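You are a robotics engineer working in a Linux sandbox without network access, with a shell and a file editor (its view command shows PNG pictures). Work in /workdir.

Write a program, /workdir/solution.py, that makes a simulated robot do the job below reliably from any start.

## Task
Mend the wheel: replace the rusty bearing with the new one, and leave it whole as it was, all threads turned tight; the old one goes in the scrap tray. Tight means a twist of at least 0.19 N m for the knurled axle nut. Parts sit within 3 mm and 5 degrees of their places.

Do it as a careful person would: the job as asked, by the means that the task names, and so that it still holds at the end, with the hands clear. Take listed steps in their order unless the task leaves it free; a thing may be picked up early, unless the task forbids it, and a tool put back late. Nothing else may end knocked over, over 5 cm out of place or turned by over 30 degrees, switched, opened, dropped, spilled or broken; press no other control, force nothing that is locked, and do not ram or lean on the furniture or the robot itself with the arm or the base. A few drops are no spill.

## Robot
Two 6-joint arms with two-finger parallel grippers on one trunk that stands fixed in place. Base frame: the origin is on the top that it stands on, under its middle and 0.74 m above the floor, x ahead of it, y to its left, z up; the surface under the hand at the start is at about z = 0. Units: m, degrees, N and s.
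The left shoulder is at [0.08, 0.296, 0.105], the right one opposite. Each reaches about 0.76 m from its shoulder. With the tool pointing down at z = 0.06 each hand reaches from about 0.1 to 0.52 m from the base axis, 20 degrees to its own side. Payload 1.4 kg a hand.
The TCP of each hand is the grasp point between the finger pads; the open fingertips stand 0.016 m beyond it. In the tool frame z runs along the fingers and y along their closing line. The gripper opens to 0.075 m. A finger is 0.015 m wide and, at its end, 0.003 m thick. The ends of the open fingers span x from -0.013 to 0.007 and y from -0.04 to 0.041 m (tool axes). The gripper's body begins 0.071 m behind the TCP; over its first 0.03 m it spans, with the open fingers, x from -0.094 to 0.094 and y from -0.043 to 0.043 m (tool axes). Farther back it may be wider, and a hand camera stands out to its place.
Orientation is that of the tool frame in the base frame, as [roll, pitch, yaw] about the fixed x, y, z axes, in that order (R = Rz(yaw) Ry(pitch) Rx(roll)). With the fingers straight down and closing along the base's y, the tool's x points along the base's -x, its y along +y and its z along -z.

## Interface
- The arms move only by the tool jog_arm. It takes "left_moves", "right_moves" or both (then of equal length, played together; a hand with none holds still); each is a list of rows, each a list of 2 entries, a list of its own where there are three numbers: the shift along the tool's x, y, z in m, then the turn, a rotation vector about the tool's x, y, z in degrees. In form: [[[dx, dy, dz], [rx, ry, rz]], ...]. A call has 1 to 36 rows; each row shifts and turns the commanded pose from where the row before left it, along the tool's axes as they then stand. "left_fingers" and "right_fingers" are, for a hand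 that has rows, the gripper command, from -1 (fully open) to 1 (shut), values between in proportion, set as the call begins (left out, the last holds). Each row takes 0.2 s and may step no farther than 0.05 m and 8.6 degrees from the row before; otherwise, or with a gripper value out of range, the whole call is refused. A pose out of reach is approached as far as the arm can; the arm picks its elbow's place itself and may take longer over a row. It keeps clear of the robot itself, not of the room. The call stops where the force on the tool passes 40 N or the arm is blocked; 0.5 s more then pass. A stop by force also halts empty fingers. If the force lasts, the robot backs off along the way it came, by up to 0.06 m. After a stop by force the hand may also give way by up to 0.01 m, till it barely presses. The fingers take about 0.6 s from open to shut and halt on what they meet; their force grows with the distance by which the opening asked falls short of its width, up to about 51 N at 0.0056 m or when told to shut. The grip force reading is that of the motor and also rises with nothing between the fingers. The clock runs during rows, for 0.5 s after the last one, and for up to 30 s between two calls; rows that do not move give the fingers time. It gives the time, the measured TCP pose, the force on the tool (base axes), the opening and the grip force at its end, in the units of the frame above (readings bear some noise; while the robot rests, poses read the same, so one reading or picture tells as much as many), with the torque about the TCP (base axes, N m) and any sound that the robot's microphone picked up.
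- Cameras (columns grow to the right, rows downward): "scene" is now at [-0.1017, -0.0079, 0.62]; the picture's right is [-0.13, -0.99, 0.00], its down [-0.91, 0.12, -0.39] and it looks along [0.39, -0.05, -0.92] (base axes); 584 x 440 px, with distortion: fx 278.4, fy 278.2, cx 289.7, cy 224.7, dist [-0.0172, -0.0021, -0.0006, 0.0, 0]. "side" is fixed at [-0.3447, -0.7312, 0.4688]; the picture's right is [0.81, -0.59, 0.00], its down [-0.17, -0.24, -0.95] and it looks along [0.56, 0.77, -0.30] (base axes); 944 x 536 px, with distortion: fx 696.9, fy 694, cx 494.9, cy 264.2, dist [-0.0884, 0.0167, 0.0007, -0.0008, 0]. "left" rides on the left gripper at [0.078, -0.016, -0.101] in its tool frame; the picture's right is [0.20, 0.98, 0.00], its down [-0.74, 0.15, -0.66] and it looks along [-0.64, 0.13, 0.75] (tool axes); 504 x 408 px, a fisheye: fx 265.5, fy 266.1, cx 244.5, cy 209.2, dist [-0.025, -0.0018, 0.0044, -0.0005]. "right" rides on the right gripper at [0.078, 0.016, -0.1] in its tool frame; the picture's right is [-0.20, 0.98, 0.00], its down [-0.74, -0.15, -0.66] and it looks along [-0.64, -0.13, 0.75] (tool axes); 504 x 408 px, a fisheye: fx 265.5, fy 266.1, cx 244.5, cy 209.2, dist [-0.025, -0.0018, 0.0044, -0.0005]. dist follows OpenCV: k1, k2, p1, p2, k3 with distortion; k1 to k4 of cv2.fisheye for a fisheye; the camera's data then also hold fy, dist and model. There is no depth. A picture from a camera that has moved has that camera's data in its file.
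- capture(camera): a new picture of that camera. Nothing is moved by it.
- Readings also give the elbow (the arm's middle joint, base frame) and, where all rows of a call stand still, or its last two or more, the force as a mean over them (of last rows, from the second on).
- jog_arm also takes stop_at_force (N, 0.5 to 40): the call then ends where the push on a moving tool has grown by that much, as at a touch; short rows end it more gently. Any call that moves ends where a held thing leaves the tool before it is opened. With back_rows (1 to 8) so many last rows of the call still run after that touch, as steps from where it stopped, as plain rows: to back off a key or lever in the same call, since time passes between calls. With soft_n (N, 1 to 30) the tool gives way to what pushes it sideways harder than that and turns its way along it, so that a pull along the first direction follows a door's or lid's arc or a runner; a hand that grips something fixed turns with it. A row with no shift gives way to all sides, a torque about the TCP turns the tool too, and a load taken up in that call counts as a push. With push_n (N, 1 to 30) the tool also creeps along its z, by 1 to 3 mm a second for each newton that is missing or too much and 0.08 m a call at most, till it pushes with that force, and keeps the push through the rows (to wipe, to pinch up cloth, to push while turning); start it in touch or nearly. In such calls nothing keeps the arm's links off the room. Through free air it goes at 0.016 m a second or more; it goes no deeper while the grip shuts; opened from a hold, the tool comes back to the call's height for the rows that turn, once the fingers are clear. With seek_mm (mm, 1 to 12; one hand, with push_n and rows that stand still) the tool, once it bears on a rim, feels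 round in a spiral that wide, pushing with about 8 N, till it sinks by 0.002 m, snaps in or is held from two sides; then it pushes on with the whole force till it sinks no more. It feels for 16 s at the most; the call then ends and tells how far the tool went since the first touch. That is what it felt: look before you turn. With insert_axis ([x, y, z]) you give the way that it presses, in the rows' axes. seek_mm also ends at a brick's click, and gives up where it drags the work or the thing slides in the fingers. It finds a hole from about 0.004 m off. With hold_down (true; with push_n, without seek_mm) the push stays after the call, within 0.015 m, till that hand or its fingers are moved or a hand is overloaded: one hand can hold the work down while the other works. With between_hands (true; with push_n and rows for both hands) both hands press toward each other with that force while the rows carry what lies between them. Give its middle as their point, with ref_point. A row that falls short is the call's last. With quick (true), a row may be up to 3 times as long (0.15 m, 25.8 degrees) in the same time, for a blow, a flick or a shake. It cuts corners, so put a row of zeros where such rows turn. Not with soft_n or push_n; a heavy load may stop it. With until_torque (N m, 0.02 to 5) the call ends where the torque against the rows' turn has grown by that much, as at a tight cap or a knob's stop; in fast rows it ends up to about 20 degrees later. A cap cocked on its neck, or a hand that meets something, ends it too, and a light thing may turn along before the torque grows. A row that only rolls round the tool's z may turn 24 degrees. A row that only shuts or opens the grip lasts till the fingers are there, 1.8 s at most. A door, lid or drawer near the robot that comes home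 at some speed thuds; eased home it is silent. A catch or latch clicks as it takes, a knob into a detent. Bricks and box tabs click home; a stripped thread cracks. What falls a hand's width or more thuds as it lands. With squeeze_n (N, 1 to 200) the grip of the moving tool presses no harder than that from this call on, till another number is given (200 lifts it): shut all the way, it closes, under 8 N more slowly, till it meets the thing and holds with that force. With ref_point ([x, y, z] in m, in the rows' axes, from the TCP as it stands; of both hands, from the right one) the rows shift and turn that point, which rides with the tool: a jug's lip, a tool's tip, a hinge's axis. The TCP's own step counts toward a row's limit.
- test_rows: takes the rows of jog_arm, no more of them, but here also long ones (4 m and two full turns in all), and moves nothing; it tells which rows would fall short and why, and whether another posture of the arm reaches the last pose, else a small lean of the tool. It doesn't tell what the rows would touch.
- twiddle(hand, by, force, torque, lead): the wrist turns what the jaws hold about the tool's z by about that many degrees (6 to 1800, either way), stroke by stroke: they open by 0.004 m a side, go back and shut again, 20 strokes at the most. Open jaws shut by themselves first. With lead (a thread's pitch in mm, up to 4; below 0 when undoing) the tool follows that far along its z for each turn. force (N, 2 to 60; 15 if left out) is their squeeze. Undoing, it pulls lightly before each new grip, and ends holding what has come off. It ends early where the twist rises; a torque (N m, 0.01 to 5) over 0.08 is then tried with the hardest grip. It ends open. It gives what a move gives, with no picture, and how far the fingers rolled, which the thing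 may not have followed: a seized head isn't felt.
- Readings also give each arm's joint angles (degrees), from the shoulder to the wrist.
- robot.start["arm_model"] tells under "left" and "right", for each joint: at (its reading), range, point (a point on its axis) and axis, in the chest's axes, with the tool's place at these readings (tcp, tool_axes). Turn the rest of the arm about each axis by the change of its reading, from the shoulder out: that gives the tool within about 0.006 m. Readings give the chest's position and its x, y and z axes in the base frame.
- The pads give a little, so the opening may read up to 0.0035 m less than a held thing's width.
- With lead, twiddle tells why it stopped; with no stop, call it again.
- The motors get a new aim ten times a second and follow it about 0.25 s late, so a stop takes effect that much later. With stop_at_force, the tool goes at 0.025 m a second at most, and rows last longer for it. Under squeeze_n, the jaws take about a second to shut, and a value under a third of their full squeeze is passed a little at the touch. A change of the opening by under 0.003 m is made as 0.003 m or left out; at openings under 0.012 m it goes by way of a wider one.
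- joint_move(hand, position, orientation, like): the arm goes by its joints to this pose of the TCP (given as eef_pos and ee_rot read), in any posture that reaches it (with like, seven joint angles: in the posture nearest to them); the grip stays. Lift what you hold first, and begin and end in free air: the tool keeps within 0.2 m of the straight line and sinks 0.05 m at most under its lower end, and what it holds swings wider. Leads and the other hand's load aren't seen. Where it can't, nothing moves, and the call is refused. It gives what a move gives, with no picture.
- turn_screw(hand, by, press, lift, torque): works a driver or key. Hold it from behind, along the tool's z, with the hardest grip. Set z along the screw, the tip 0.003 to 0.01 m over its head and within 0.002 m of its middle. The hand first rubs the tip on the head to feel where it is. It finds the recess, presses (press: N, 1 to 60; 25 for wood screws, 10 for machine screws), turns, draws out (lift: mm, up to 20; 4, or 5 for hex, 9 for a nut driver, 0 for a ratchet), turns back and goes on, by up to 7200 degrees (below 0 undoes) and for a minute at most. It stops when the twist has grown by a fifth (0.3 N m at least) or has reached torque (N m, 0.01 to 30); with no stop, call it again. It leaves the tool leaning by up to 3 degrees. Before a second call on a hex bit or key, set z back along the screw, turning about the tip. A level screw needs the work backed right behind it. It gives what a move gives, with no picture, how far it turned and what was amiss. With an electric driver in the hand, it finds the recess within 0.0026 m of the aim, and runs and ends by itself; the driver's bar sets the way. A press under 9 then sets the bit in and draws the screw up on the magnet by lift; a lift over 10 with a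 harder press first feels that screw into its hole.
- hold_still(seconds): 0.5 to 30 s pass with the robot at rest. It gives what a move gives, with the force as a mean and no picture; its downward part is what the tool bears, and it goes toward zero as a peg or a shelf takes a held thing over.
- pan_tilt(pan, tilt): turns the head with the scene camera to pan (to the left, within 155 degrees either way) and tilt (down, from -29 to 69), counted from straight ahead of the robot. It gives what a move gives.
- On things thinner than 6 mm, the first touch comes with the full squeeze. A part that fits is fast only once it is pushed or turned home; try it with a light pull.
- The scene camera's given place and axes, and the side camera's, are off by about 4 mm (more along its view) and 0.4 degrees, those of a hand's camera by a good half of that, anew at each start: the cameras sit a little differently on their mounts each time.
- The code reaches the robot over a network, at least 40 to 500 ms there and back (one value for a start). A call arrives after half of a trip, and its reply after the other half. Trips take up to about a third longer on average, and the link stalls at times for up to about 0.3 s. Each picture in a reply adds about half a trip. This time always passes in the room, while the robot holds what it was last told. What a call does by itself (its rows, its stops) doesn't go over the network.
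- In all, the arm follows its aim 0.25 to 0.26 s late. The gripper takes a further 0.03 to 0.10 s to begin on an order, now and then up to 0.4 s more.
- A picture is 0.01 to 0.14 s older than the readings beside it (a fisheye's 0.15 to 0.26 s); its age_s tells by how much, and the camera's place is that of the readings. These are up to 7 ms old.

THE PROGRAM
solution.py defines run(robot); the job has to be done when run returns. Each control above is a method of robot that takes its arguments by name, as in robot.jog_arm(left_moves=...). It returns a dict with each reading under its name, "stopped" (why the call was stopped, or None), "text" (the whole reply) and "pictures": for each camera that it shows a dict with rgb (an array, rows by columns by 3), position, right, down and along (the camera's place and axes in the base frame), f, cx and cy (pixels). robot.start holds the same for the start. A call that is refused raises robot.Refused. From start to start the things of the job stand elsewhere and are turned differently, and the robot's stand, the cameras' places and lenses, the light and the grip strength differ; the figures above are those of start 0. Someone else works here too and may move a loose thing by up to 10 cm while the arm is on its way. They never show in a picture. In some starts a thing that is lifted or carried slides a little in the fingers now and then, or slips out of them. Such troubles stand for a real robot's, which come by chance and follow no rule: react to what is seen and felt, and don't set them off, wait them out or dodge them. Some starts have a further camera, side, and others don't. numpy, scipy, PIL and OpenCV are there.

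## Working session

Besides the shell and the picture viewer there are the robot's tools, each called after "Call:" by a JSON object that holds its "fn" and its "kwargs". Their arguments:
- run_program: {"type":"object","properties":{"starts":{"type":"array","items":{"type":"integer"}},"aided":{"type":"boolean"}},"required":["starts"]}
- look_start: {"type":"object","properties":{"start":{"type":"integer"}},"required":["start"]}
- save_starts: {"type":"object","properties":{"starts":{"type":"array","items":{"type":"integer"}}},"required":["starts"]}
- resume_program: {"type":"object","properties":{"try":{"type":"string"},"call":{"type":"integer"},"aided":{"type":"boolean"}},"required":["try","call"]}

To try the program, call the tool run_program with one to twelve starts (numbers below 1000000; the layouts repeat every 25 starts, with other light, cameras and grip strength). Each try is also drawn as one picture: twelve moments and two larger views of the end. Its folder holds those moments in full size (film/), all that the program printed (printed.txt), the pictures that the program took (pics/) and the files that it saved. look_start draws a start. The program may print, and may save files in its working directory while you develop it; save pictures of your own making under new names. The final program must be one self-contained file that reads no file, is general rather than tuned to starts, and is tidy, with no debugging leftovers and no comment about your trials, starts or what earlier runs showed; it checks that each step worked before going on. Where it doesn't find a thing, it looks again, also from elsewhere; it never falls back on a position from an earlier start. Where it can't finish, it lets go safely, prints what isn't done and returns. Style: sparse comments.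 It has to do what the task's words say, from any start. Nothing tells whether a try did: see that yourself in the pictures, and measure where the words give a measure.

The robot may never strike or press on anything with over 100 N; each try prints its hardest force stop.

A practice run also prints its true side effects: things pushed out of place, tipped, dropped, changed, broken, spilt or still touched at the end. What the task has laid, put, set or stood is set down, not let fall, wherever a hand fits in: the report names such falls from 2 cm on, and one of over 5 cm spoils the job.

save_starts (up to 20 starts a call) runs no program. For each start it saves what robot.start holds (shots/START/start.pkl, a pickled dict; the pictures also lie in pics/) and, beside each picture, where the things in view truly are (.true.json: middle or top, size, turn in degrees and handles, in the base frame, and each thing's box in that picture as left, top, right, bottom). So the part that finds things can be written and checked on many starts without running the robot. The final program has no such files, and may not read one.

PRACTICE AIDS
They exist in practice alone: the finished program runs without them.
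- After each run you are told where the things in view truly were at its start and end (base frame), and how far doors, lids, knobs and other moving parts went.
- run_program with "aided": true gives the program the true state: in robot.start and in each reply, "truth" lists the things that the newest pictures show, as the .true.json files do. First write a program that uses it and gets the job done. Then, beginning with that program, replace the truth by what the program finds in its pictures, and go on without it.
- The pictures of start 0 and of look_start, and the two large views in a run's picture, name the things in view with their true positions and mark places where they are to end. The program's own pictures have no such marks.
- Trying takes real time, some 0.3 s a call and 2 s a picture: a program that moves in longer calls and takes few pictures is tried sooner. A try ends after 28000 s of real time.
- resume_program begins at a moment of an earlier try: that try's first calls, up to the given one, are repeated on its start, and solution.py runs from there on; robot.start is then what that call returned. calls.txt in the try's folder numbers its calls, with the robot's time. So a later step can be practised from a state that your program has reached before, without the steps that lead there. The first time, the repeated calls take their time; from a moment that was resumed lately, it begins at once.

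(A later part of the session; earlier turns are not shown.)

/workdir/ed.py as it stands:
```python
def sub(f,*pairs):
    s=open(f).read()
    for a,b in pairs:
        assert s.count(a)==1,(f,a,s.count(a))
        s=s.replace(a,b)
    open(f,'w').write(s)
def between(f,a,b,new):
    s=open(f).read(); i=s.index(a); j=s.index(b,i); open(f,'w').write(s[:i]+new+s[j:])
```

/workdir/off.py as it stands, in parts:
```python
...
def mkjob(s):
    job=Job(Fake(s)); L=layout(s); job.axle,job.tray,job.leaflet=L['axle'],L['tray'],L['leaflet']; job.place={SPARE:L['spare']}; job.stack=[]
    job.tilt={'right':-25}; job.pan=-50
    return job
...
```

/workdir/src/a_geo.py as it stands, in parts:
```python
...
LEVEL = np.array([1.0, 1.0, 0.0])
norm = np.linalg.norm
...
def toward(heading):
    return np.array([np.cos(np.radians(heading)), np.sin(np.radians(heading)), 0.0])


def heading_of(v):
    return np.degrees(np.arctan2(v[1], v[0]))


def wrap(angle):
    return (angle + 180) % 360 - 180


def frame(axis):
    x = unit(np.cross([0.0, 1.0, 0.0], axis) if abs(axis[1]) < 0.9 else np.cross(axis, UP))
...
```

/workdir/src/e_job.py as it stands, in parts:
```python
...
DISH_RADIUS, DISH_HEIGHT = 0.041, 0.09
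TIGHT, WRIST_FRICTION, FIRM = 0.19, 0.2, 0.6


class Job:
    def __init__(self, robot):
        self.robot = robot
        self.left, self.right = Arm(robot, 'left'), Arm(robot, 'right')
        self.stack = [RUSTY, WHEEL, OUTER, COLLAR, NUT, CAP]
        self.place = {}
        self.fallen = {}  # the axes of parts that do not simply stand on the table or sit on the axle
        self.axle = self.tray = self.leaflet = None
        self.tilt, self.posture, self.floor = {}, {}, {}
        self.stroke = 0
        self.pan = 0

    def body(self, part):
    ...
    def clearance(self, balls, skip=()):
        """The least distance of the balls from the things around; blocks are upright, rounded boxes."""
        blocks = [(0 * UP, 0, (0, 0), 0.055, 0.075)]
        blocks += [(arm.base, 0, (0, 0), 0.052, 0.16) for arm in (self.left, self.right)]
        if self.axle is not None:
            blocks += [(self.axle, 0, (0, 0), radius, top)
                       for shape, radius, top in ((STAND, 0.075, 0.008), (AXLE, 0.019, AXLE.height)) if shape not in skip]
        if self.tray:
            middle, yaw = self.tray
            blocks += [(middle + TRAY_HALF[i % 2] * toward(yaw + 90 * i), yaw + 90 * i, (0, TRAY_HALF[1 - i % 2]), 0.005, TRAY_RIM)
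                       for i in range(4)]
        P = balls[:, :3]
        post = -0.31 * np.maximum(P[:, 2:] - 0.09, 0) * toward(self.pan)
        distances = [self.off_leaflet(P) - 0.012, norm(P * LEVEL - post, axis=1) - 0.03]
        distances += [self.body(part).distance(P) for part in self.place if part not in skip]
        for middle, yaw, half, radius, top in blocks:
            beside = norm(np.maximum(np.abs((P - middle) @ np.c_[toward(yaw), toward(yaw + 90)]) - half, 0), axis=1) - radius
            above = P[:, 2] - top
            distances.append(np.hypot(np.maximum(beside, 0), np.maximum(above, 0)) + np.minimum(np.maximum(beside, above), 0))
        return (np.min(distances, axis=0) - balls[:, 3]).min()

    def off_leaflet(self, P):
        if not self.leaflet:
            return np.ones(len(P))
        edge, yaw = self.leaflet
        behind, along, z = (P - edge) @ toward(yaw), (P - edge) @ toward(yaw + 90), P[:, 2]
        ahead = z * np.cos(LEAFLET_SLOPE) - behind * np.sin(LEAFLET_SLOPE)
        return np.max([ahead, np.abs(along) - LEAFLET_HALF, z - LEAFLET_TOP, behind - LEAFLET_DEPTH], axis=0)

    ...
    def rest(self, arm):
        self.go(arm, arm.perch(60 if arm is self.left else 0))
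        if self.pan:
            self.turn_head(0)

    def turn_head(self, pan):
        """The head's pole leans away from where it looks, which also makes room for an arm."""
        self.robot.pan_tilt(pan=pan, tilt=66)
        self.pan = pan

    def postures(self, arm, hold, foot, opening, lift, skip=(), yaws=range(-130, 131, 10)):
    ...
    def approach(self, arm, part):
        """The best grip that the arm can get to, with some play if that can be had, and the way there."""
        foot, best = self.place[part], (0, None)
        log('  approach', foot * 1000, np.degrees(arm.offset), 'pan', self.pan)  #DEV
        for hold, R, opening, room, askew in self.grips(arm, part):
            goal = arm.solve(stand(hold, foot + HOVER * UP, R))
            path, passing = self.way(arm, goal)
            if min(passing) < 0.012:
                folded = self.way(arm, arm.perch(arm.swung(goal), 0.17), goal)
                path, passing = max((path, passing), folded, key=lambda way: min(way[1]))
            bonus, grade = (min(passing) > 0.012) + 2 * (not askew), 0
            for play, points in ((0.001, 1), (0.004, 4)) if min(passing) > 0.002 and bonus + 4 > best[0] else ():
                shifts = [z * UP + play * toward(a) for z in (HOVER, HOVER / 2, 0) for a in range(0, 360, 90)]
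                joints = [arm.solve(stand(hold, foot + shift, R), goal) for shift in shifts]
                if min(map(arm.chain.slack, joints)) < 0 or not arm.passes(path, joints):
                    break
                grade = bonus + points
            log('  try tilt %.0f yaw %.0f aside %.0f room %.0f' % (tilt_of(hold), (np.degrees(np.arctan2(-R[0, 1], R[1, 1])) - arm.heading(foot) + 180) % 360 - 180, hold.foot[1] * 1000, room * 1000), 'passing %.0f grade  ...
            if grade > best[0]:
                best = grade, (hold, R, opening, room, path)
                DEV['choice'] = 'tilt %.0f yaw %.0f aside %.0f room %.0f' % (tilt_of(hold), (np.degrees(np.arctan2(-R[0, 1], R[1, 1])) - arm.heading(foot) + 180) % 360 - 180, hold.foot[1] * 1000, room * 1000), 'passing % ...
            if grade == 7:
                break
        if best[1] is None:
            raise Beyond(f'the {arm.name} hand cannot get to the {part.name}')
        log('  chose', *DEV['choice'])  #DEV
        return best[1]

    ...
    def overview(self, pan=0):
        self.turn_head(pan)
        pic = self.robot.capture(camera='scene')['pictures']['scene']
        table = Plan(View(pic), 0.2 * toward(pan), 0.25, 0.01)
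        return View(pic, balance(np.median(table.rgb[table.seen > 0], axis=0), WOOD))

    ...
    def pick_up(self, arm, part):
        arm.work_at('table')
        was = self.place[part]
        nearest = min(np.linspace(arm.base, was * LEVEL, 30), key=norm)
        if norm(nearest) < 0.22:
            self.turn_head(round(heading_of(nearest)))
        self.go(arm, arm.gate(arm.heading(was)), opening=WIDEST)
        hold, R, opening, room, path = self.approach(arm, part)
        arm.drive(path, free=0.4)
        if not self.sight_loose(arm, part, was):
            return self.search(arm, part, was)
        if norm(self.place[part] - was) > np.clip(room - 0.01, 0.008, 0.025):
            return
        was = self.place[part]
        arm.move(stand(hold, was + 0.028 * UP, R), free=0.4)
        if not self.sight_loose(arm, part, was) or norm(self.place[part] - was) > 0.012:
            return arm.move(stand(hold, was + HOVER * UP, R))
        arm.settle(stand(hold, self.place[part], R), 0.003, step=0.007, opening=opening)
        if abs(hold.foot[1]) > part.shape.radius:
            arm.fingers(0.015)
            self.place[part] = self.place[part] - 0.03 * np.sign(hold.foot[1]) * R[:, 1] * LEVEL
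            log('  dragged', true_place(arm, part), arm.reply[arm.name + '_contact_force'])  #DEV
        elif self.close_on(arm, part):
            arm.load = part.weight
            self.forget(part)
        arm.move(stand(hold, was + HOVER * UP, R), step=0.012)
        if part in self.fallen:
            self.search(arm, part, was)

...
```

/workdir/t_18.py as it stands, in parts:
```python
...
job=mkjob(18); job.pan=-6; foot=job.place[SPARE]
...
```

```bash
cd /workdir && cat src/c_see.py; cat lst.py; python3 lst.py; ls runs | tail -5; ls
```

```text
# Seeing

WOOD = np.array([0.16, -0.2])


def tint(rgb):
    return np.log((rgb[..., ::2] + 6) / (rgb[..., 1:2] + 6))


def balance(colour, true_tint):
    u, v = np.exp(np.clip(true_tint - tint(colour), -0.25, 0.25))
    return np.array([u, 1, v], np.float32)


def materials(rgb):
    """How much each colour is like each material."""
    (u, v), top = np.moveaxis(tint(rgb), -1, 0), rgb.max(-1)
    grey = ramp(u - v, 0.33, 0.15) * ramp(np.abs(u), 0.3, 0.15) * ramp(v - u, 0.45, 0.2)
    red = ramp(u + np.minimum(v, 0), 0.15, 0.45)
    return np.stack([
        red,
        np.maximum(ramp(top, 130, 70) * grey, ramp(top, 42, 26) * (1 - red)),
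        ramp(top, 60, 120) * grey,
        ramp(v - u, 0.1, 0.45),
        ramp(v, -0.4, -0.7) * ramp(u + v, 0.1, -0.2),
        ramp(u, -0.14, -0.3) * ramp(v, 0.2, 0.05),
        ramp(u + v, -0.03, 0.06) * ramp(u, 0.0, 0.06) * ramp(u, 0.65, 0.45),
        0 * u], -1)


class View:
    def __init__(self, pic, gain=1.0):
        self.rgb = cv2.GaussianBlur(np.asarray(pic['rgb'], np.float32) * gain, (0, 0), 0.6)
        self.eye = np.array(pic['position'], float)
        self.R = Rotation.from_matrix(np.column_stack([pic['right'], pic['down'], pic['along']])).as_matrix()
        self.f = np.array([pic['f'], pic.get('fy', pic['f'])])
        self.c = np.array([pic['cx'], pic['cy']])
        self.k = np.r_[pic.get('dist', []), np.zeros(5)][:5]
        self.fisheye = pic.get('model') == 'fisheye'
        self.hidden = np.zeros(self.rgb.shape[:2], np.uint8)

    def carry(self, p, R):
        self.eye, self.R = p + R @ self.eye, R @ self.R

    def distort(self, x):
        k, r2 = self.k, np.minimum((x ** 2).sum(-1, keepdims=True), 3.0)
        if self.fisheye:
            return x * (1 + r2 * (k[0] + r2 * (k[1] + r2 * (k[2] + r2 * k[3]))))
        p = k[[3, 2]]
        return x * (1 + r2 * (k[0] + r2 * (k[1] + r2 * k[4])) + 2 * (x @ p)[..., None]) + r2 * p

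    def project(self, P):
        X = (P - self.eye) @ self.R
        if self.fisheye:
            r = norm(X[..., :2], axis=-1, keepdims=True) + 1e-12
            x = X[..., :2] / r * np.minimum(np.arctan2(r, X[..., 2:]), 1.6)
        else:
            x = X[..., :2] / np.maximum(X[..., 2:], 1e-3)
        return self.distort(x) * self.f + self.c

    def pixel(self, p):
        return norm(p - self.eye) / self.f[0]

    def rays(self, uv):
        x = y = (uv - self.c) / self.f
        for _ in range(6):
            x = x + y - self.distort(x)
        t = norm(x, axis=-1, keepdims=True) + 1e-12
        d = np.concatenate([x * np.sin(t) / t, np.cos(t)] if self.fisheye else [x, 1 + 0 * t], -1)
        return unit(d) @ self.R.T

    def sample(self, uv, image=None):
        u, v = np.moveaxis(uv.astype(np.float32), -1, 0)
        return cv2.remap(self.rgb if image is None else image, u, v, cv2.INTER_LINEAR, borderMode=cv2.BORDER_REPLICATE)

    def usable(self, uv):
        h, w = self.hidden.shape
        ok = (uv > 3).all(-1) & (uv < [w - 4, h - 4]).all(-1)
        if self.fisheye:
            ok &= norm((uv - self.c) / self.f, axis=-1) < 0.95
        ij = np.rint(uv * ok[..., None]).astype(int)
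        return ok & (self.hidden[ij[..., 1], ij[..., 0]] == 0)

    def hide(self, P):
        hull = cv2.convexHull(np.rint(self.project(P)).astype(np.int32))
        cv2.fillConvexPoly(self.hidden, hull, 1)
        cv2.polylines(self.hidden, [hull], True, 1, 5)


def level_grid(half, step):
    a = step * np.arange(-int(half / step), int(half / step) + 1)
    return np.stack(np.meshgrid(a, a, [0.0], indexing='ij'), -1)[:, :, 0]


class Plan:
    """A picture redrawn from above, on the level of the point centre."""

    def __init__(self, view, centre, half, step):
        self.points, self.step = centre + level_grid(half, step), step
        uv = view.project(self.points)
        self.rgb, self.seen = view.sample(uv), view.usable(uv).astype(np.float32)
        self.like = materials(self.rgb)

    def mean(self, values, mask):
        total, count = (cv2.filter2D(np.float32(x), -1, np.float32(mask), borderType=cv2.BORDER_CONSTANT)
                        for x in (values * self.seen, self.seen))
        return total / np.maximum(count, 0.6 * mask.sum())

    def match(self, labels):
        """How well a pattern of materials fits around each point."""
        kinds = np.unique(labels[labels < NONE])
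        return np.mean([self.mean(self.like[..., m], labels == m) - self.mean(self.like[..., m], (labels != m) & (labels < OUTSIDE))
                        for m in kinds], axis=0)

    def rounds(self, shape, count=4):
        """The likeliest places of an upright shape, with their scores."""
        grid = level_grid(shape.radius + 0.012, self.step)
        t, labels = shape.cast(10 * UP, unit(grid.reshape(-1, 3) - 10 * UP))
        labels = np.where(np.isfinite(t), labels, NONE).reshape(grid.shape[:2])
        score, found = self.match(np.where(norm(grid, axis=-1) > shape.radius + 0.012, OUTSIDE, labels)), []
        for _ in range(count):
            place = self.points.reshape(-1, 3)[score.argmax()]
            found.append((score.max(), place * LEVEL))
            score = np.where(norm(self.points - place, axis=-1) < 1.5 * shape.radius, -1, score)
        return found

    def oblong(self, material, half, band, yaws):
        """The best place and yaw of a rectangle; band is the other-coloured margin behind, ahead and at the sides."""
        grid, best = level_grid(norm(half) + 1.5 * max(band), self.step), (-1, None, None)
        for yaw in yaws:
            x, y = grid @ toward(yaw), np.abs(grid @ toward(yaw + 90))
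            around = (x > -half[0] - band[0]) & (x < half[0] + band[1]) & (y < half[1] + band[2])
            score = self.match(np.where((np.abs(x) < half[0]) & (y < half[1]), material, np.where(around, NONE, OUTSIDE)))
            if score.max() > best[0]:
                best = score.max(), self.points.reshape(-1, 3)[score.argmax()] * LEVEL, yaw
        return best


def cast(view, bodies, uv):
    d = view.rays(uv)
    t, m = np.full(len(d), np.inf), np.full(len(d), NONE)
    for body in bodies:
        tb, mb = body.cast(view.eye, d)
        m, t = np.where(tb < t, mb, m), np.minimum(t, tb)
    return t, m


def borders(view, body, others, creases):
    """The body's visible borders: points, normals in the picture and the materials on both sides.
    Creases are the edges that have the same material on both sides."""
    P, T = body.contour(view.eye, 3 * view.pixel(body.centre))
    uv = view.project(P)
    n = unit(view.project(P + 1e-4 * T) - uv + 1e-12)[:, ::-1] * [1, -1]
    P, uv, n = (x[view.usable(uv)] for x in (P, uv, n))
    bodies = [body, *others]
    (ta, a), (tb, b) = (cast(view, bodies, uv + s * n) for s in (-0.15, 0.15))
    depth = norm(P - view.eye, axis=1) - np.minimum(ta, tb)
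    keep = np.where(a != b, depth < 0.004, creases & (depth < 0.001))
    P, uv, n, a, b = (x[keep] for x in (P, uv, n, a, b))
    keep = (cast(view, bodies, uv - 2 * n)[1] == a) & (cast(view, bodies, uv + 2 * n)[1] == b)
    return [x[keep] for x in (P, n, a, b)]


def find_steps(view, uv, n, a, b, reach):
    """The offset along each normal to the best step from material a to b, and how clear that is."""
    t = np.arange(-reach - 3, reach + 3.25, 0.5)
    colour = view.sample(uv[:, None] + t[:, None] * n[:, None])
    like, row = materials(colour), np.arange(len(uv))
    side = like[row, :, a] - like[row, :, b]
    k = np.arange(6, len(t) - 6)
    step, shading = (sum(x[:, k - s] - x[:, k + s] for s in (2, 3, 4)) for x in (side, np.log(colour.max(-1) + 10)))
    step = step / np.where((a == NONE) | (b == NONE), 3, 4.5)[:, None]
    step[a == b] = (0.7 * np.abs(shading) * np.maximum(like[row, :, a][:, k], (a == NONE)[:, None]))[a == b].clip(0, 0.7)
    root = np.sqrt(colour + 4)
    change = norm(root[:, 2:] - root[:, :-2], axis=2)
    best = (np.maximum(step, 0) * np.sqrt(change[:, k - 1]) * (1 - 0.5 * (t[k] / reach) ** 2)).argmax(1)
    profile = colour[row[:, None], k[best, None] + np.arange(-4, 5)]
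    jump = profile[:, -1] - profile[:, 0]
    slope = np.maximum((np.diff(profile, axis=1) * jump[:, None]).sum(2), 0) ** 2 + 1e-9
    offset = t[k[best]] + slope @ (np.arange(-3.5, 4) * 0.5) / slope.sum(1)
    return offset, ramp(step[row, best], 0.1, 0.5) * ramp(norm(jump, axis=1), 6, 20)


def track(view, body, others=(), reaches=(12, 6, 3, 2, 2), loose=0.01, lean=4.0, creases=False):
    """Fits the body's place and axis to the picture; returns the share of its borders that were found."""
    centre0, axis0 = body.centre, body.axis
    F = frame(axis0)[:, :2]
    prior = 1 / np.r_[[loose] * 3, [np.radians(lean)] * 2] ** 2
    TRACKS.append(trace(view, body, others, reaches, loose, lean))  #DEV
    for reach in reaches:
        P, n, a, b = borders(view, body, others, creases)
        if len(P) < 12:
            return 0.0
        uv = view.project(P)
        offset, clear = find_steps(view, uv, n, a, b, reach)
        moves = [*np.eye(3)] + [np.cross(w, P - body.centre) for w in F.T]
        J = np.column_stack([((view.project(P + 1e-5 * m) - uv) * n).sum(1) / 1e-5 for m in moves])
        drift = np.r_[body.centre - centre0, np.cross(axis0, body.axis) @ F]
        x = np.zeros(5)
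        for scale in np.geomspace(reach, max(0.4, reach / 8), 8):
            w = clear / (1 + ((offset - J @ x) / scale) ** 2) ** 2 / max(1, scale) ** 2 * min(1, 100 / len(P))
            information = J.T @ (J * w[:, None]) + np.diag(prior)
            x = np.linalg.solve(information, J.T @ (w * offset) - prior * drift)
        centre = body.centre + x[:3]
        body.axis = unit(rotv(F @ x[3:]) @ body.axis)
        body.foot = centre - body.middle * body.axis
    T = np.eye(5)
    T[3:, 3:] = np.cross(F.T, body.axis).T[:2]
    body.spread = T @ np.linalg.inv(information) @ T.T
    view.last = (P, uv, n, a, b, offset, clear, offset - J @ x)  #DEV
    whole = creases * 2.5 * body.shapes[0][0].radius / view.pixel(body.centre)
    return float(clear @ (np.abs(offset - J @ x) < 1.0)) / max(len(P), whole)


def leaning(lean, heading):
    return np.cos(np.radians(lean)) * UP + np.sin(np.radians(lean)) * toward(heading)


def tumble(view, part, middle, axes, others, **options):
    """The different fits of the part around that point, beginning from each of the axes, as (quality, body)."""
    fits, height = [], part.shape.height
    for axis in axes:
        seen = part.body(middle - height / 2 * axis, axis)
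        quality = track(view, seen, others, creases=True, **options)
        if part not in (NUT, CAP) and seen.axis[2] < 0:
            seen = part.body(seen.at(height), -seen.axis)
        if not any(better >= quality and other.axis @ seen.axis > 0.98 for better, other in fits):
            fits.append((quality, seen))
    return fits


import json,glob,pickle
for s in range(25):
    T={}
    for f in glob.glob(f'shots/{s}/pics/*.true.json'):
        for t in json.load(open(f))['things']:
            if 'centre' in t: T[(t['name'],round(t['centre'][2],2))]=t
    g=lambda n,z=None:[t for k,t in T.items() if k[0]==n and (z is None or k[1]==z)]
    d=pickle.load(open(f'shots/{s}/start.pkl','rb'))
    f=lambda L:' '.join(f"{t['centre'][0]:.3f},{t['centre'][1]:.3f},y{t['yaw']:.0f}" for t in L)
    print(s,'W',f(g('sack truck wheel')),'B',f(g('bearing',0.01)),'T',f(g('scrap tray')),'L',f(g('leaflet')),g('leaflet')[0]['size'],'top',[k[0] for k in T if k[1]==0.1],[round(x,2) for x in d['left_eef_pos']+d['right_eef_pos']],d['head pan, tilt'])
0 W 0.165,0.050,y-90 B 0.041,-0.127,y-161 T 0.260,-0.220,y-90 L 0.398,0.096,y-91 [0.42, 0.193, 0.265] top ['bearing'] [0.3, 0.24, 0.13, 0.4, -0.29, 0.13] [-7.7, 66.8]
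1 W 0.165,0.050,y-90 B 0.114,-0.097,y160 T 0.260,-0.220,y-90 L 0.448,0.114,y-80 [0.42, 0.193, 0.265] top ['bearing'] [0.31, 0.29, 0.12, 0.4, -0.29, 0.12] [-24.7, 64.0]
2 W 0.165,0.050,y-90 B 0.111,-0.098,y-143 T 0.260,-0.220,y-90 L 0.466,0.005,y-87 [0.42, 0.193, 0.265] top ['bearing'] [0.4, 0.29, 0.11, 0.4, -0.29, 0.12] [-21.5, 57.5]
3 W 0.165,0.000,y-90 B 0.121,-0.193,y81 T 0.260,-0.270,y-90 L 0.413,0.108,y-85 [0.42, 0.193, 0.265] top ['bearing'] [0.31, 0.29, 0.14, 0.4, -0.29, 0.13] [-19.1, 68.8]
4 W 0.165,0.050,y-90 B 0.198,-0.062,y34 T 0.260,-0.220,y-90 L 0.443,0.101,y-77 [0.42, 0.193, 0.265] top ['bearing'] [0.31, 0.29, 0.15, 0.4, -0.29, 0.12] [-14.8, 61.9]
5 W 0.165,0.050,y-90 B 0.161,-0.194,y-138 T 0.260,-0.220,y-90 L 0.390,0.139,y-95 [0.42, 0.193, 0.265] top ['bearing'] [0.3, 0.29, 0.14, 0.4, -0.29, 0.13] [-4.3, 59.1]
6 W 0.165,0.050,y-90 B 0.245,-0.038,y-126 T 0.260,-0.220,y-90 L 0.459,0.046,y-94 [0.42, 0.193, 0.265] top ['bearing'] [0.31, 0.29, 0.12, 0.4, -0.29, 0.12] [-1.7, 64.4]
7 W 0.165,0.100,y-90 B 0.090,-0.031,y-79 T 0.260,-0.170,y-90 L 0.453,0.123,y-83 [0.42, 0.193, 0.265] top ['bearing'] [0.31, 0.29, 0.14, 0.4, -0.29, 0.13] [14.1, 68.8]
8 W 0.165,0.050,y-90 B 0.158,-0.128,y120 T 0.260,-0.220,y-90 L 0.474,0.080,y-96 [0.42, 0.193, 0.265] top ['bearing'] [0.4, 0.29, 0.14, 0.4, -0.29, 0.12] [-17.9, 67.6]
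9 W 0.165,0.050,y-90 B 0.169,-0.070,y-69 T 0.260,-0.220,y-90 L 0.436,0.118,y-84 [0.42, 0.193, 0.265] top ['bearing'] [0.31, 0.29, 0.12, 0.4, -0.29, 0.13] [-5.3, 64.6]
10 W 0.165,0.050,y-90 B 0.034,-0.109,y129 T 0.260,-0.220,y-90 L 0.465,-0.029,y-87 [0.42, 0.193, 0.265] top ['bearing'] [0.39, 0.29, 0.12, 0.31, -0.29, 0.13] [-6.4, 67.6]
11 W 0.165,0.050,y-90 B 0.249,-0.055,y-153 T 0.260,-0.220,y-90 L 0.429,0.111,y-99 [0.42, 0.193, 0.265] top ['bearing'] [0.31, 0.29, 0.13, 0.4, -0.29, 0.12] [-10.7, 68.8]
12 W 0.165,0.100,y-90 B 0.274,-0.050,y133 T 0.260,-0.170,y-90 L 0.444,0.143,y-88 [0.42, 0.193, 0.265] top ['bearing'] [0.3, 0.29, 0.13, 0.4, -0.29, 0.13] [-2.8, 59.6]
13 W 0.165,-0.050,y-90 B 0.028,-0.146,y-109 T 0.260,-0.320,y-90 L 0.437,0.033,y-109 [0.42, 0.193, 0.265] top ['bearing'] [0.4, 0.29, 0.12, 0.4, -0.29, 0.13] [-11.2, 66.7]
14 W 0.165,0.050,y-90 B 0.110,-0.102,y122 T 0.260,-0.220,y-90 L 0.487,-0.048,y-89 [0.42, 0.193, 0.265] top ['bearing'] [0.4, 0.29, 0.12, 0.39, -0.22, 0.13] [-9.7, 60.0]
15 W 0.165,0.050,y-90 B 0.133,-0.099,y-135 T 0.260,-0.220,y-90 L 0.488,0.015,y-90 [0.42, 0.193, 0.265] top ['bearing'] [0.4, 0.29, 0.12, 0.4, -0.29, 0.12] [-17.3, 58.7]
16 W 0.165,0.050,y-90 B 0.018,-0.125,y39 T 0.190,-0.098,y-89 L 0.418,0.129,y-86 [0.42, 0.193, 0.265] top ['bearing'] [0.3, 0.29, 0.14, 0.4, -0.29, 0.12] [-11.4, 68.5]
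17 W 0.165,-0.050,y-90 B -0.003,-0.113,y-132 T 0.260,-0.320,y-90 L 0.447,-0.079,y-85 [0.42, 0.193, 0.265] top ['bearing'] [0.4, 0.29, 0.11, 0.31, -0.29, 0.13] [-34.9, 64.7]
18 W 0.165,0.000,y-90 B 0.004,-0.213,y171 T 0.260,-0.270,y-90 L 0.367,0.088,y-91 [0.42, 0.193, 0.265] top ['bearing'] [0.29, 0.37, 0.13, 0.4, -0.29, 0.12] [-16.1, 68.8]
19 W 0.165,0.100,y-90 B 0.116,-0.018,y152 T 0.260,-0.170,y-90 L 0.396,0.149,y-99 [0.42, 0.193, 0.265] top ['bearing'] [0.31, 0.29, 0.13, 0.4, -0.29, 0.13] [-1.7, 64.7]
20 W 0.165,0.050,y-90 B 0.142,-0.122,y-156 T 0.260,-0.220,y-90 L 0.460,0.113,y-87 [0.42, 0.193, 0.265] top ['bearing'] [0.31, 0.29, 0.12, 0.4, -0.29, 0.13] [0.2, 63.2]
21 W 0.165,0.000,y-90 B 0.182,-0.126,y97 T 0.260,-0.270,y-90 L 0.446,0.089,y-87 [0.42, 0.193, 0.265] top ['bearing'] [0.31, 0.29, 0.14, 0.4, -0.29, 0.12] [-14.7, 68.8]
22 W 0.165,0.100,y-90 B 0.130,-0.129,y9 T 0.260,-0.170,y-90 L 0.447,0.159,y-98 [0.42, 0.193, 0.265] top ['bearing'] [0.31, 0.29, 0.13, 0.4, -0.29, 0.12] [-16.9, 68.8]
23 W 0.165,0.050,y-90 B 0.065,-0.111,y42 T 0.260,-0.220,y-90 L 0.477,-0.072,y-90 [0.42, 0.193, 0.265] top ['bearing'] [0.4, 0.29, 0.12, 0.31, -0.29, 0.13] [-1.1, 65.8]
24 W 0.165,0.050,y-90 B 0.133,-0.077,y-75 T 0.260,-0.220,y-90 L 0.421,0.120,y-96 [0.42, 0.193, 0.265] top ['bearing'] [0.31, 0.29, 0.13, 0.4, -0.29, 0.12] [-7.0, 61.6]
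042_start18
043_start18
043_start43
044_start18
045_start18
a.txt
arm.py
b.txt
devlib.py
dv.py
ed.py
exp_18.py
exp_18b.py
exp_drift.py
exp_keep.py
exp_nut.py
exp_plan.py
fing.py
fing2.py
kin.py
lst.py
m.png
m2.png
mk.py
mkexp.py
mont.py
obs.pkl
off.py
old
pics
reach.py
rp.py
runs
shapes.py
shots
solution.py
src
start0
t_18.py
t_all.py
t_bad.py
t_bias.py
t_dish.py
t_floor.py
t_fr.py
t_fr2.py
t_keep.py
t_keep2.py
t_keep3.py
t_keep4.py
t_lie.py
t_pics.py
t_pole.py
t_px.py
t_shape.py
t_survey.py
top.py
trk.py
vis.py
z1.py
```

```bash
cd /workdir && cp -r src old/src_ctx6_start && python3 - <<'E'
from ed import *
f='src/e_job.py'
sub(f,("        self.stroke = 0\n        self.pan = 0\n","        self.stroke = 0\n"),
("""        post = -0.31 * np.maximum(P[:, 2:] - 0.09, 0) * toward(self.pan)
        distances = [self.off_leaflet(P) - 0.012, norm(P * LEVEL - post, axis=1) - 0.03]
""","""        pole = np.maximum(P[:, 2:] - 0.09, 0) * POLE_LEAN
        distances = [self.off_leaflet(P) - 0.012, norm(P * LEVEL - pole, axis=1) - 0.02]
"""),
("""        if self.pan:
            self.turn_head(0)

    def turn_head(self, pan):
        \"\"\"The head's pole leans away from where it looks, which also makes room for an arm.\"\"\"
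        self.robot.pan_tilt(pan=pan, tilt=66)
        self.pan = pan
""",""),
("        self.turn_head(pan)\n        pic","        self.robot.pan_tilt(pan=pan, tilt=66)\n        pic"),
("""        nearest = min(np.linspace(arm.base, was * LEVEL, 30), key=norm)
        if norm(nearest) < 0.22:
            self.turn_head(round(heading_of(nearest)))
""",""),
(", 'pan', self.pan)  #DEV",")  #DEV"),
("TIGHT, WRIST_FRICTION, FIRM = 0.19, 0.2, 0.6\n","TIGHT, WRIST_FRICTION, FIRM = 0.19, 0.2, 0.6\nPOLE_LEAN = np.array([-0.31, 0, 0])\n"))
sub('off.py',("; job.pan=-50",""))
sub('src/a_geo.py',("def wrap(angle):\n    return (angle + 180) % 360 - 180\n\n\n",""))
E
grep -n "wrap\|pan" src/*.py; cat t_18.py; cat t_all.py; ls shots/18/pics
```

```text
src/e_job.py:177:    def overview(self, pan=0):
src/e_job.py:178:        self.robot.pan_tilt(pan=pan, tilt=66)
src/e_job.py:180:        table = Plan(View(pic), 0.2 * toward(pan), 0.25, 0.01)
src/e_job.py:184:        for pan in (0, -30, 30):
src/e_job.py:185:            view = self.overview(pan)
src/e_job.py:186:            score, foot = Plan(view, 0.25 * toward(pan) + 0.09 * UP, 0.45, 0.002).rounds(WHEEL.shape, 1)[0]
src/e_job.py:189:            self.see_tray(view, 0.25 * toward(pan), 0.55)
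exec(open('off.py').read().split("if __name__")[0])
job=mkjob(18); job.pan=-6; foot=job.place[SPARE]
print(np.degrees(job.left.chain.low),np.degrees(job.left.chain.high))
for arm in (job.left,job.right):
  for what in ('slack','room','floor'):
    print(arm.name,what); print('     '+''.join('%4d'%y for y in range(-130,131,10)))
    for tilt in range(-65,66,10):
        hold=pinch(SPARE,tilt); line='%4d '%tilt
        for yaw in range(-130,131,10):
            R=tool(arm.heading(foot)+yaw,tilt)
            js=[arm.solve(stand(hold,foot+z*UP,R)) for z in (0,HOVER)]
            sl=min(map(arm.chain.slack,js))
            if sl<-5: line+='   -'; continue
            hands=[arm.balls(q,0.061) for q in js]
            v={'slack':sl,'room':1000*min(job.clearance(b,[SPARE,STAND]) for b in hands),'floor':1000*(hands[0]@[0,0,1,-1.15]).min()}[what]
            line+='%4.0f'%v
        print(line)
        if what=='floor' and arm is job.right: break
exec(open('rp.py').read().split("if __name__")[0])
import collections
R=collections.defaultdict(list)
for r in sys.argv[1:]:
    for t in load(r):
        if not t['file']: continue
        pic,v,b,q=redo(t); b0=unpack(t['body']); n=t['name']
        where='axle' if len(t['others']) and t['args'][2]==2 else 'hold' if t['args'][1]==0.004 else 'table' if t['args'][2]==3 else 'x'
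        if n.startswith('axle'): n='stack%d'%len(t['body'][0])
        R[n,where].append((q,*((b.centre-b0.centre)*1000),np.degrees(norm(b.axis-b0.axis))))
for k in sorted(R):
    a=np.array(R[k]); print('%-26s n %2d q min %.2f med %.2f'%(' '.join(k),len(a),a[:,0].min(),np.median(a[:,0])),'shift',a[:,1:].mean(0),'sd',a[:,1:].std(0))
000_left.json
000_left.png
000_left.true.json
000_right.json
000_right.png
000_right.true.json
000_scene.json
000_scene.png
000_scene.true.json
000_side.json
000_side.png
000_side.true.json
```

View /workdir/shots/18/pics/000_scene.png

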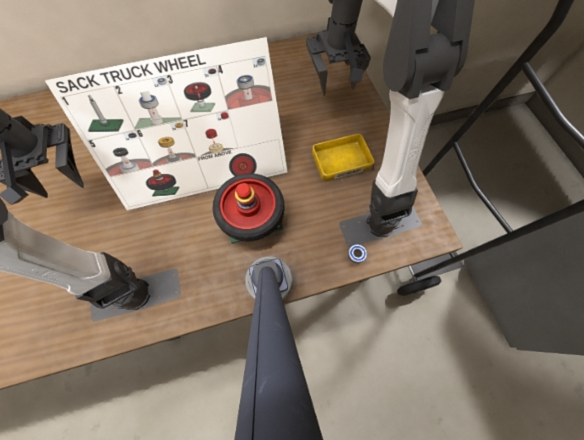

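```bash
cd /workdir && cut -c1-220 runs/043_start43/log.txt | grep -v "  try\|route" | head -70; echo; cut -c1-220 runs/043_start18/log.txt | grep -v "  try" | head -90
```

```text
   0 === step 0 finding the parts call 0 real 0
  19   tray 0.70 [ 258. -272.    0.] 90
  19 survey [164.  -4.   0.] (array([ 0.3, -0.3,  0. ]), 90) (array([0.3, 0.1, 0. ]), 0) [ 0.  -0.2  0. ]
  19 postures {'left': 13, 'right': -25} 80
  28 right camera [ 0.6 -0.3 -0.9] res 0.02
  28   fit axle q=0.99 [ -2.7 -10.2  -8.3] [4.2 2.7] pic 5
  31   fit axle q=0.97 [1.3 0.1 0.2] [0.2 0.2] pic 6
  45 left camera [-2.8 -0.6 -0.8] res 0.10
  45   fit axle q=0.84 [-4.2  3.  -2.4] [0.5 0.1] pic 8
  49   fit axle q=0.81 [0.  0.5 0.7] [-0.1  0.3] pic 9
  57 postures {'left': 13, 'right': -25} 85
  64   approach [   6. -216.    0.] [ 1.9 -0.7 -0.1 -1.2  1.2 -1.8] pan -88
  64   chose tilt -25 yaw 100 aside 55 room 38 passing 29 grade 5
 102   fit new bearing q=0.98 [12.3  3.5  5.2] [-0.1  0.3] pic 11
 105   fit new bearing q=0.95 [-0.5 -0.4  1.2] [ 0.3 -0.3] pic 12
 108   settle [0.6 0.9 7. ] [ 0.5 -0.8  0.8]
 109   settle [0.8 0.9 6.6] [ 0.5 -0.7  0.5]
 113   dragged TRUE [   0 -195    0] t0 y170 [0.1, -3.8, 9.7]
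 124   approach [  -1.7 -193.2    0. ] [ 1.9 -0.8  1.1 -2.3  0.9 -0.9] pan -90
 124   chose tilt -25 yaw 60 aside 0 room 31 passing 32 grade 7
 137   fit new bearing q=0.92 [15.8 -6.3  0.2] [0. 0.] pic 14
 139   !! right hand out of reach, approached as far as the arm can: row 2 (row 2: the arm would meet the robot's body; short by 0.003 m and 0.0 degrees) gap 74.9
new bearing: the right arm fell short
 152   approach [  14.  -199.4    0. ] [ 1.9 -0.7  1.1 -2.4  0.9 -1. ] pan -86
 152   chose tilt -31 yaw 40 aside 0 room 24 passing 29 grade 7
 164   fit new bearing q=0.89 [ 0.2 -1.9  0.1] [0.1 0.1] pic 15
 167   fit new bearing q=0.92 [-1.2 -0.3  1.1] [-0.1 -0.2] pic 16
 170   settle [ 1.6 -0.5  1.5] [-0.1 -0.  -0. ]
 172   grip new bearing gap 40.3 57.0 TRUE [  -1 -197    0] t0 y169
 174   !! right hand out of reach, approached as far as the arm can: row 2 (row 2: the arm would meet the robot's body; short by 0.013 m and 1.0 degrees) gap 40.3
new bearing: the right arm fell short
 175   !! right hand out of reach, approached as far as the arm can: row 2 (row 2: the arm would meet the robot's body; short by 0.008 m and 0.0 degrees) gap 41.1
 175   gap change 40.3 -> 41.1 0.0
the right arm fell short
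 178   !! stopped in row 1 (right hand): the held thing left the tool; the commanded pose is now the measured one gap 0.0
 178   gap change 41.1 -> 0.0 41.2
the new bearing slipped out
new bearing: the new bearing slipped out
 195   !! right hand out of reach, approached as far as the arm can: row 2 (row 2: the arm would meet the robot's body; short by 0.045 m and 1.0 degrees) gap 74.9
the right arm fell short
Traceback (most recent call last):
  File "solution.py", line 1734, in run
    _run(Spy(robot))
    ~~~~^^^^^^^^^^^^
  File "solution.py", line 1601, in run
    if skip_step(job, i, name): continue  #DEV
       ~~~~~~~~~^^^^^^^^^^^^^^
  File "solution.py", line 1714, in skip_step
    job.shift(job.right, SPARE, job.put_on)
    ~~~~~~~~~^^^^^^^^^^^^^^^^^^^^^^^^^^^^^^
  File "solution.py", line 1564, in shift
    raise Trouble(f'the {part.name} could not be put in its place')
<run_path>.Trouble: the new bearing could not be put in its place


   0 === step 0 finding the parts call 0 real 0
   3 route left [265.4 300.  209. ] vias 0 room 99
   8 route right [ 265.4 -300.   209. ] vias 0 room 102
  10 route left [162.7 477.9 209. ] vias 0 room 122
  15   tray 0.70 [ 262. -264.    0.] 90
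  15 survey [164.   2.   0.] (array([ 0.3, -0.3,  0. ]), 90) (array([0.3, 0.1, 0. ]), 0) [ 0.  -0.2  0. ]
  15 postures {'left': 13, 'right': -25} 85
  15 route right [165.4   0.  213.9] vias 0 room 49
  22 right camera [ 1.1 -1.6 -1.4] res 0.22
  22   fit axle q=0.96 [ -2.4 -16.3  -8.3] [3.8 2.7] pic 5
  22 route right [165.4   0.  193.9] vias 0 room 34
  24   fit axle q=0.98 [ 1.8 -1.1  0.3] [ 0.1 -0.1] pic 6
  24 route right [ 280.1 -293.4  217.2] vias 0 room 34
  30 route left [162.6   6.  213.3] vias 0 room 18
  30 route left [162.6   6.  213.3] vias 1 room 44
  36 left camera [-2.9  1.  -1.8] res 0.30
  36   fit axle q=0.80 [-4.1 -3.4 -2.8] [0.6 0.2] pic 8
  36 route left [162.6   6.  193.3] vias 0 room 34
  39   fit axle q=0.79 [-0.5  0.2  0.6] [-0.   0.1] pic 9
  39 route left [158.8 478.3 211.1] vias 0 room 13
  39 route left [158.8 478.3 211.1] vias 1 room 26
  45 postures {'left': 13, 'right': -25} 85
  48 route right [ 238.9 -210.4  217.3] vias 0 room 80
  51   approach [   8. -212.    0.] [ 2.7  0.3 -1.1 -1.6  1.2 -0.6] pan -88
  51   chose tilt -25 yaw -20 aside -55 room 35 passing 47 grade 5
  68   fit new bearing q=0.86 [ 5.5 -3.   1.7] [-0.3 -0. ] pic 11
  70   fit new bearing q=0.93 [0.1 1.2 0.5] [-0.1  0.2] pic 12
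  72   settle [ 1.1 -2.3  8.3] [-0.8 -0.4 -0.2]
  73   settle [ 1.  -2.6  8.3] [-0.9 -0.4  0. ]
  74   !! right hand out of reach, approached as far as the arm can: row 2 (row 2: the arm would meet the robot's body; short by 0.004 m and 1.0 degrees) gap 74.9
new bearing: the right arm fell short
  79 route right [ 240.1 -209.4  216.5] vias 0 room -20
  79 route right [ 240.1 -209.4  216.5] vias 1 room -13
  79 route right [ 240.1 -209.4  216.5] vias 1 room 1
  79 route right [ 240.1 -209.4  216.5] vias 1 room -36
  79 route right [ 240.1 -209.4  216.5] vias 1 room 42
  79 route right [ 240.1 -209.4  216.5] vias 1 room 42
  86   approach [  12.8 -213.2    0. ] [ 2.7  0.3 -0.8 -2.1  1.1 -0.6] pan -87
  86   chose tilt -25 yaw -10 aside -55 room 23 passing 41 grade 5
 100   fit new bearing q=0.80 [-0.2 -2.1 -0.3] [-0.1  0.2] pic 13
 102   fit new bearing q=0.95 [-0.7  0.5  0.8] [0.2 0.2] pic 14
 105   settle [ 1.  -1.5  8.4] [-0.5 -0.5 -0.1]
 106   settle [ 1.1 -1.4  8.4] [-0.6 -0.5 -0.1]
 108   dragged TRUE [ -15 -232    0] t0 y176 [1.3, 0.6, 8.3]
 111 route right [ 240.6 -209.2  216.6] vias 0 room -12
 111 route right [ 240.6 -209.2  216.6] vias 1 room -4
 111 route right [ 240.6 -209.2  216.6] vias 1 room 13
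 111 route right [ 240.6 -209.2  216.6] vias 1 room -30
 111 route right [ 240.6 -209.2  216.6] vias 1 room 52
 118   approach [ -16.8 -224.     0. ] [ 2.7  0.3 -0.8 -2.2  1.1 -0.6] pan -87
 118   chose tilt -25 yaw 80 aside 55 room 53 passing 53 grade 5
 140   fit new bearing q=0.90 [ 8.5 -8.8  2.1] [0.2 0.5] pic 16
 142   fit new bearing q=0.89 [-1.3 -0.7  1.5] [ 0.3 -0.1] pic 17
 144   settle [3.5 1.8 7.2] [ 0.6 -1.4  0.6]
 145   settle [3.9 1.7 6.9] [ 0.4 -1.3  0.4]
 148   dragged TRUE [ -12 -214    0] t0 y174 [1.7, -0.3, 8.9]
 152 route right [ 240.8 -208.   214.2] vias 0 room 13
 152 route right [ 240.8 -208.   214.2] vias 1 room 39
 157   !! the right forearm leant on something, up to 46 N hardest press of base, trunk or arm so far: 46 N stopped in row 23 (right hand): the force on the tool passed its limit at 40 N (the readings are from after the 
new bearing: stopped in row 23 (right hand): the force on the tool passed its limit at 40 N (the readings are from after the stop) (forearm on the robot's body); the commanded pose is now the measured one
new bearing: it found no way there; nothing moved
Traceback (most recent call last):
  File "solution.py", line 1734, in run
    _run(Spy(robot))
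    ~~~~^^^^^^^^^^^^
  File "solution.py", line 1601, in run
    if skip_step(job, i, name): continue  #DEV
       ~~~~~~~~~^^^^^^^^^^^^^^
  File "solution.py", line 1714, in skip_step
    job.shift(job.right, SPARE, job.put_on)
    ~~~~~~~~~^^^^^^^^^^^^^^^^^^^^^^^^^^^^^^
  File "solution.py", line 1564, in shift
    raise Trouble(f'the {part.name} could not be put in its place')
<run_path>.Trouble: the new bearing could not be put in its place
```

```bash
cd /workdir && for f in $(ls -d runs/*_start3 runs/*_start5 2>/dev/null); do echo $f; grep -h "chose\|approach\|fell short" $f/log.txt 2>/dev/null| cut -c1-150 | sed -n 1,4p; done; cat exp_18b.py
```

```text
runs/022_start3
runs/022_start5
    hold, R, room = self.approach(arm, part)
  File "solution.py", line 816, in approach
runs/023_start5
runs/024_start5
runs/025_start5
runs/026_start5
runs/027_start3
runs/027_start5
runs/030_start3
runs/031_start3
 516   chose tilt -25 yaw -10 aside 0 room 23 passing 46 grade 7
 596   chose tilt 15 yaw 0 aside 0 room 81 passing 48 grade 7
 662   chose tilt 15 yaw 0 aside 0 room 27 passing 57 grade 7
 720   chose tilt 15 yaw 0 aside 0 room 33 passing 48 grade 7
runs/032_start3
  80   chose tilt 15 yaw 0 aside 0 room 29 passing 30 grade 7
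runs/032_start5
  74   chose tilt 15 yaw 0 aside 0 room 39 passing 45 grade 7
 140   chose tilt 45 yaw -10 aside 0 room 6 passing 27 grade 5
 163   chose tilt 45 yaw 0 aside 0 room 2 passing 24 grade 5

DRIVES=[]; DEV={'clock':0}
def log(*a): pass
def note(*a): pass
def run(robot):
    import re
    job=Job(robot); out=[]; reasons={}
    for arm in (job.left,job.right):
        arm.anchor(); p,R=arm.pose
        arm.move((p + 0.04 * unit(arm.base - p * LEVEL) + 0.02 * UP, R), opening=WIDEST)
        job.go(arm,arm.perch(0))
    foot=np.array([0.004,-0.213,0])
    arm=job.right; job.go(arm,arm.gate(100))
    for pan in (0,-50,-97,90):
        job.turn_head(pan); line='pan %4d '%pan
        pic=robot.capture(camera='scene')['pictures']['scene']
        for h in range(60,141,10):
            rs=np.arange(0.16,0.36,0.01)
            path=[arm.q+(arm.perch(h,0.16)-arm.q)*s for s in np.linspace(0,1,15)[1:]]+[arm.perch(h,r) for r in rs]
            t=robot.test_rows(**{'right_moves':arm.rows(path,np.inf)[0]})['text']
            n=int(re.findall(r'\(row (\d+)',t)[0]) if 'short' in t else 0
            line+=' %3d:%s'%(h,'  ok ' if not n else 'arc%2d'%n if n<15 else '%.2f '%rs[n-15])
        out.append(line+str(np.round(pic['position'],2)))
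    open('log.txt','w').write('\n'.join(out)+'\n')
```

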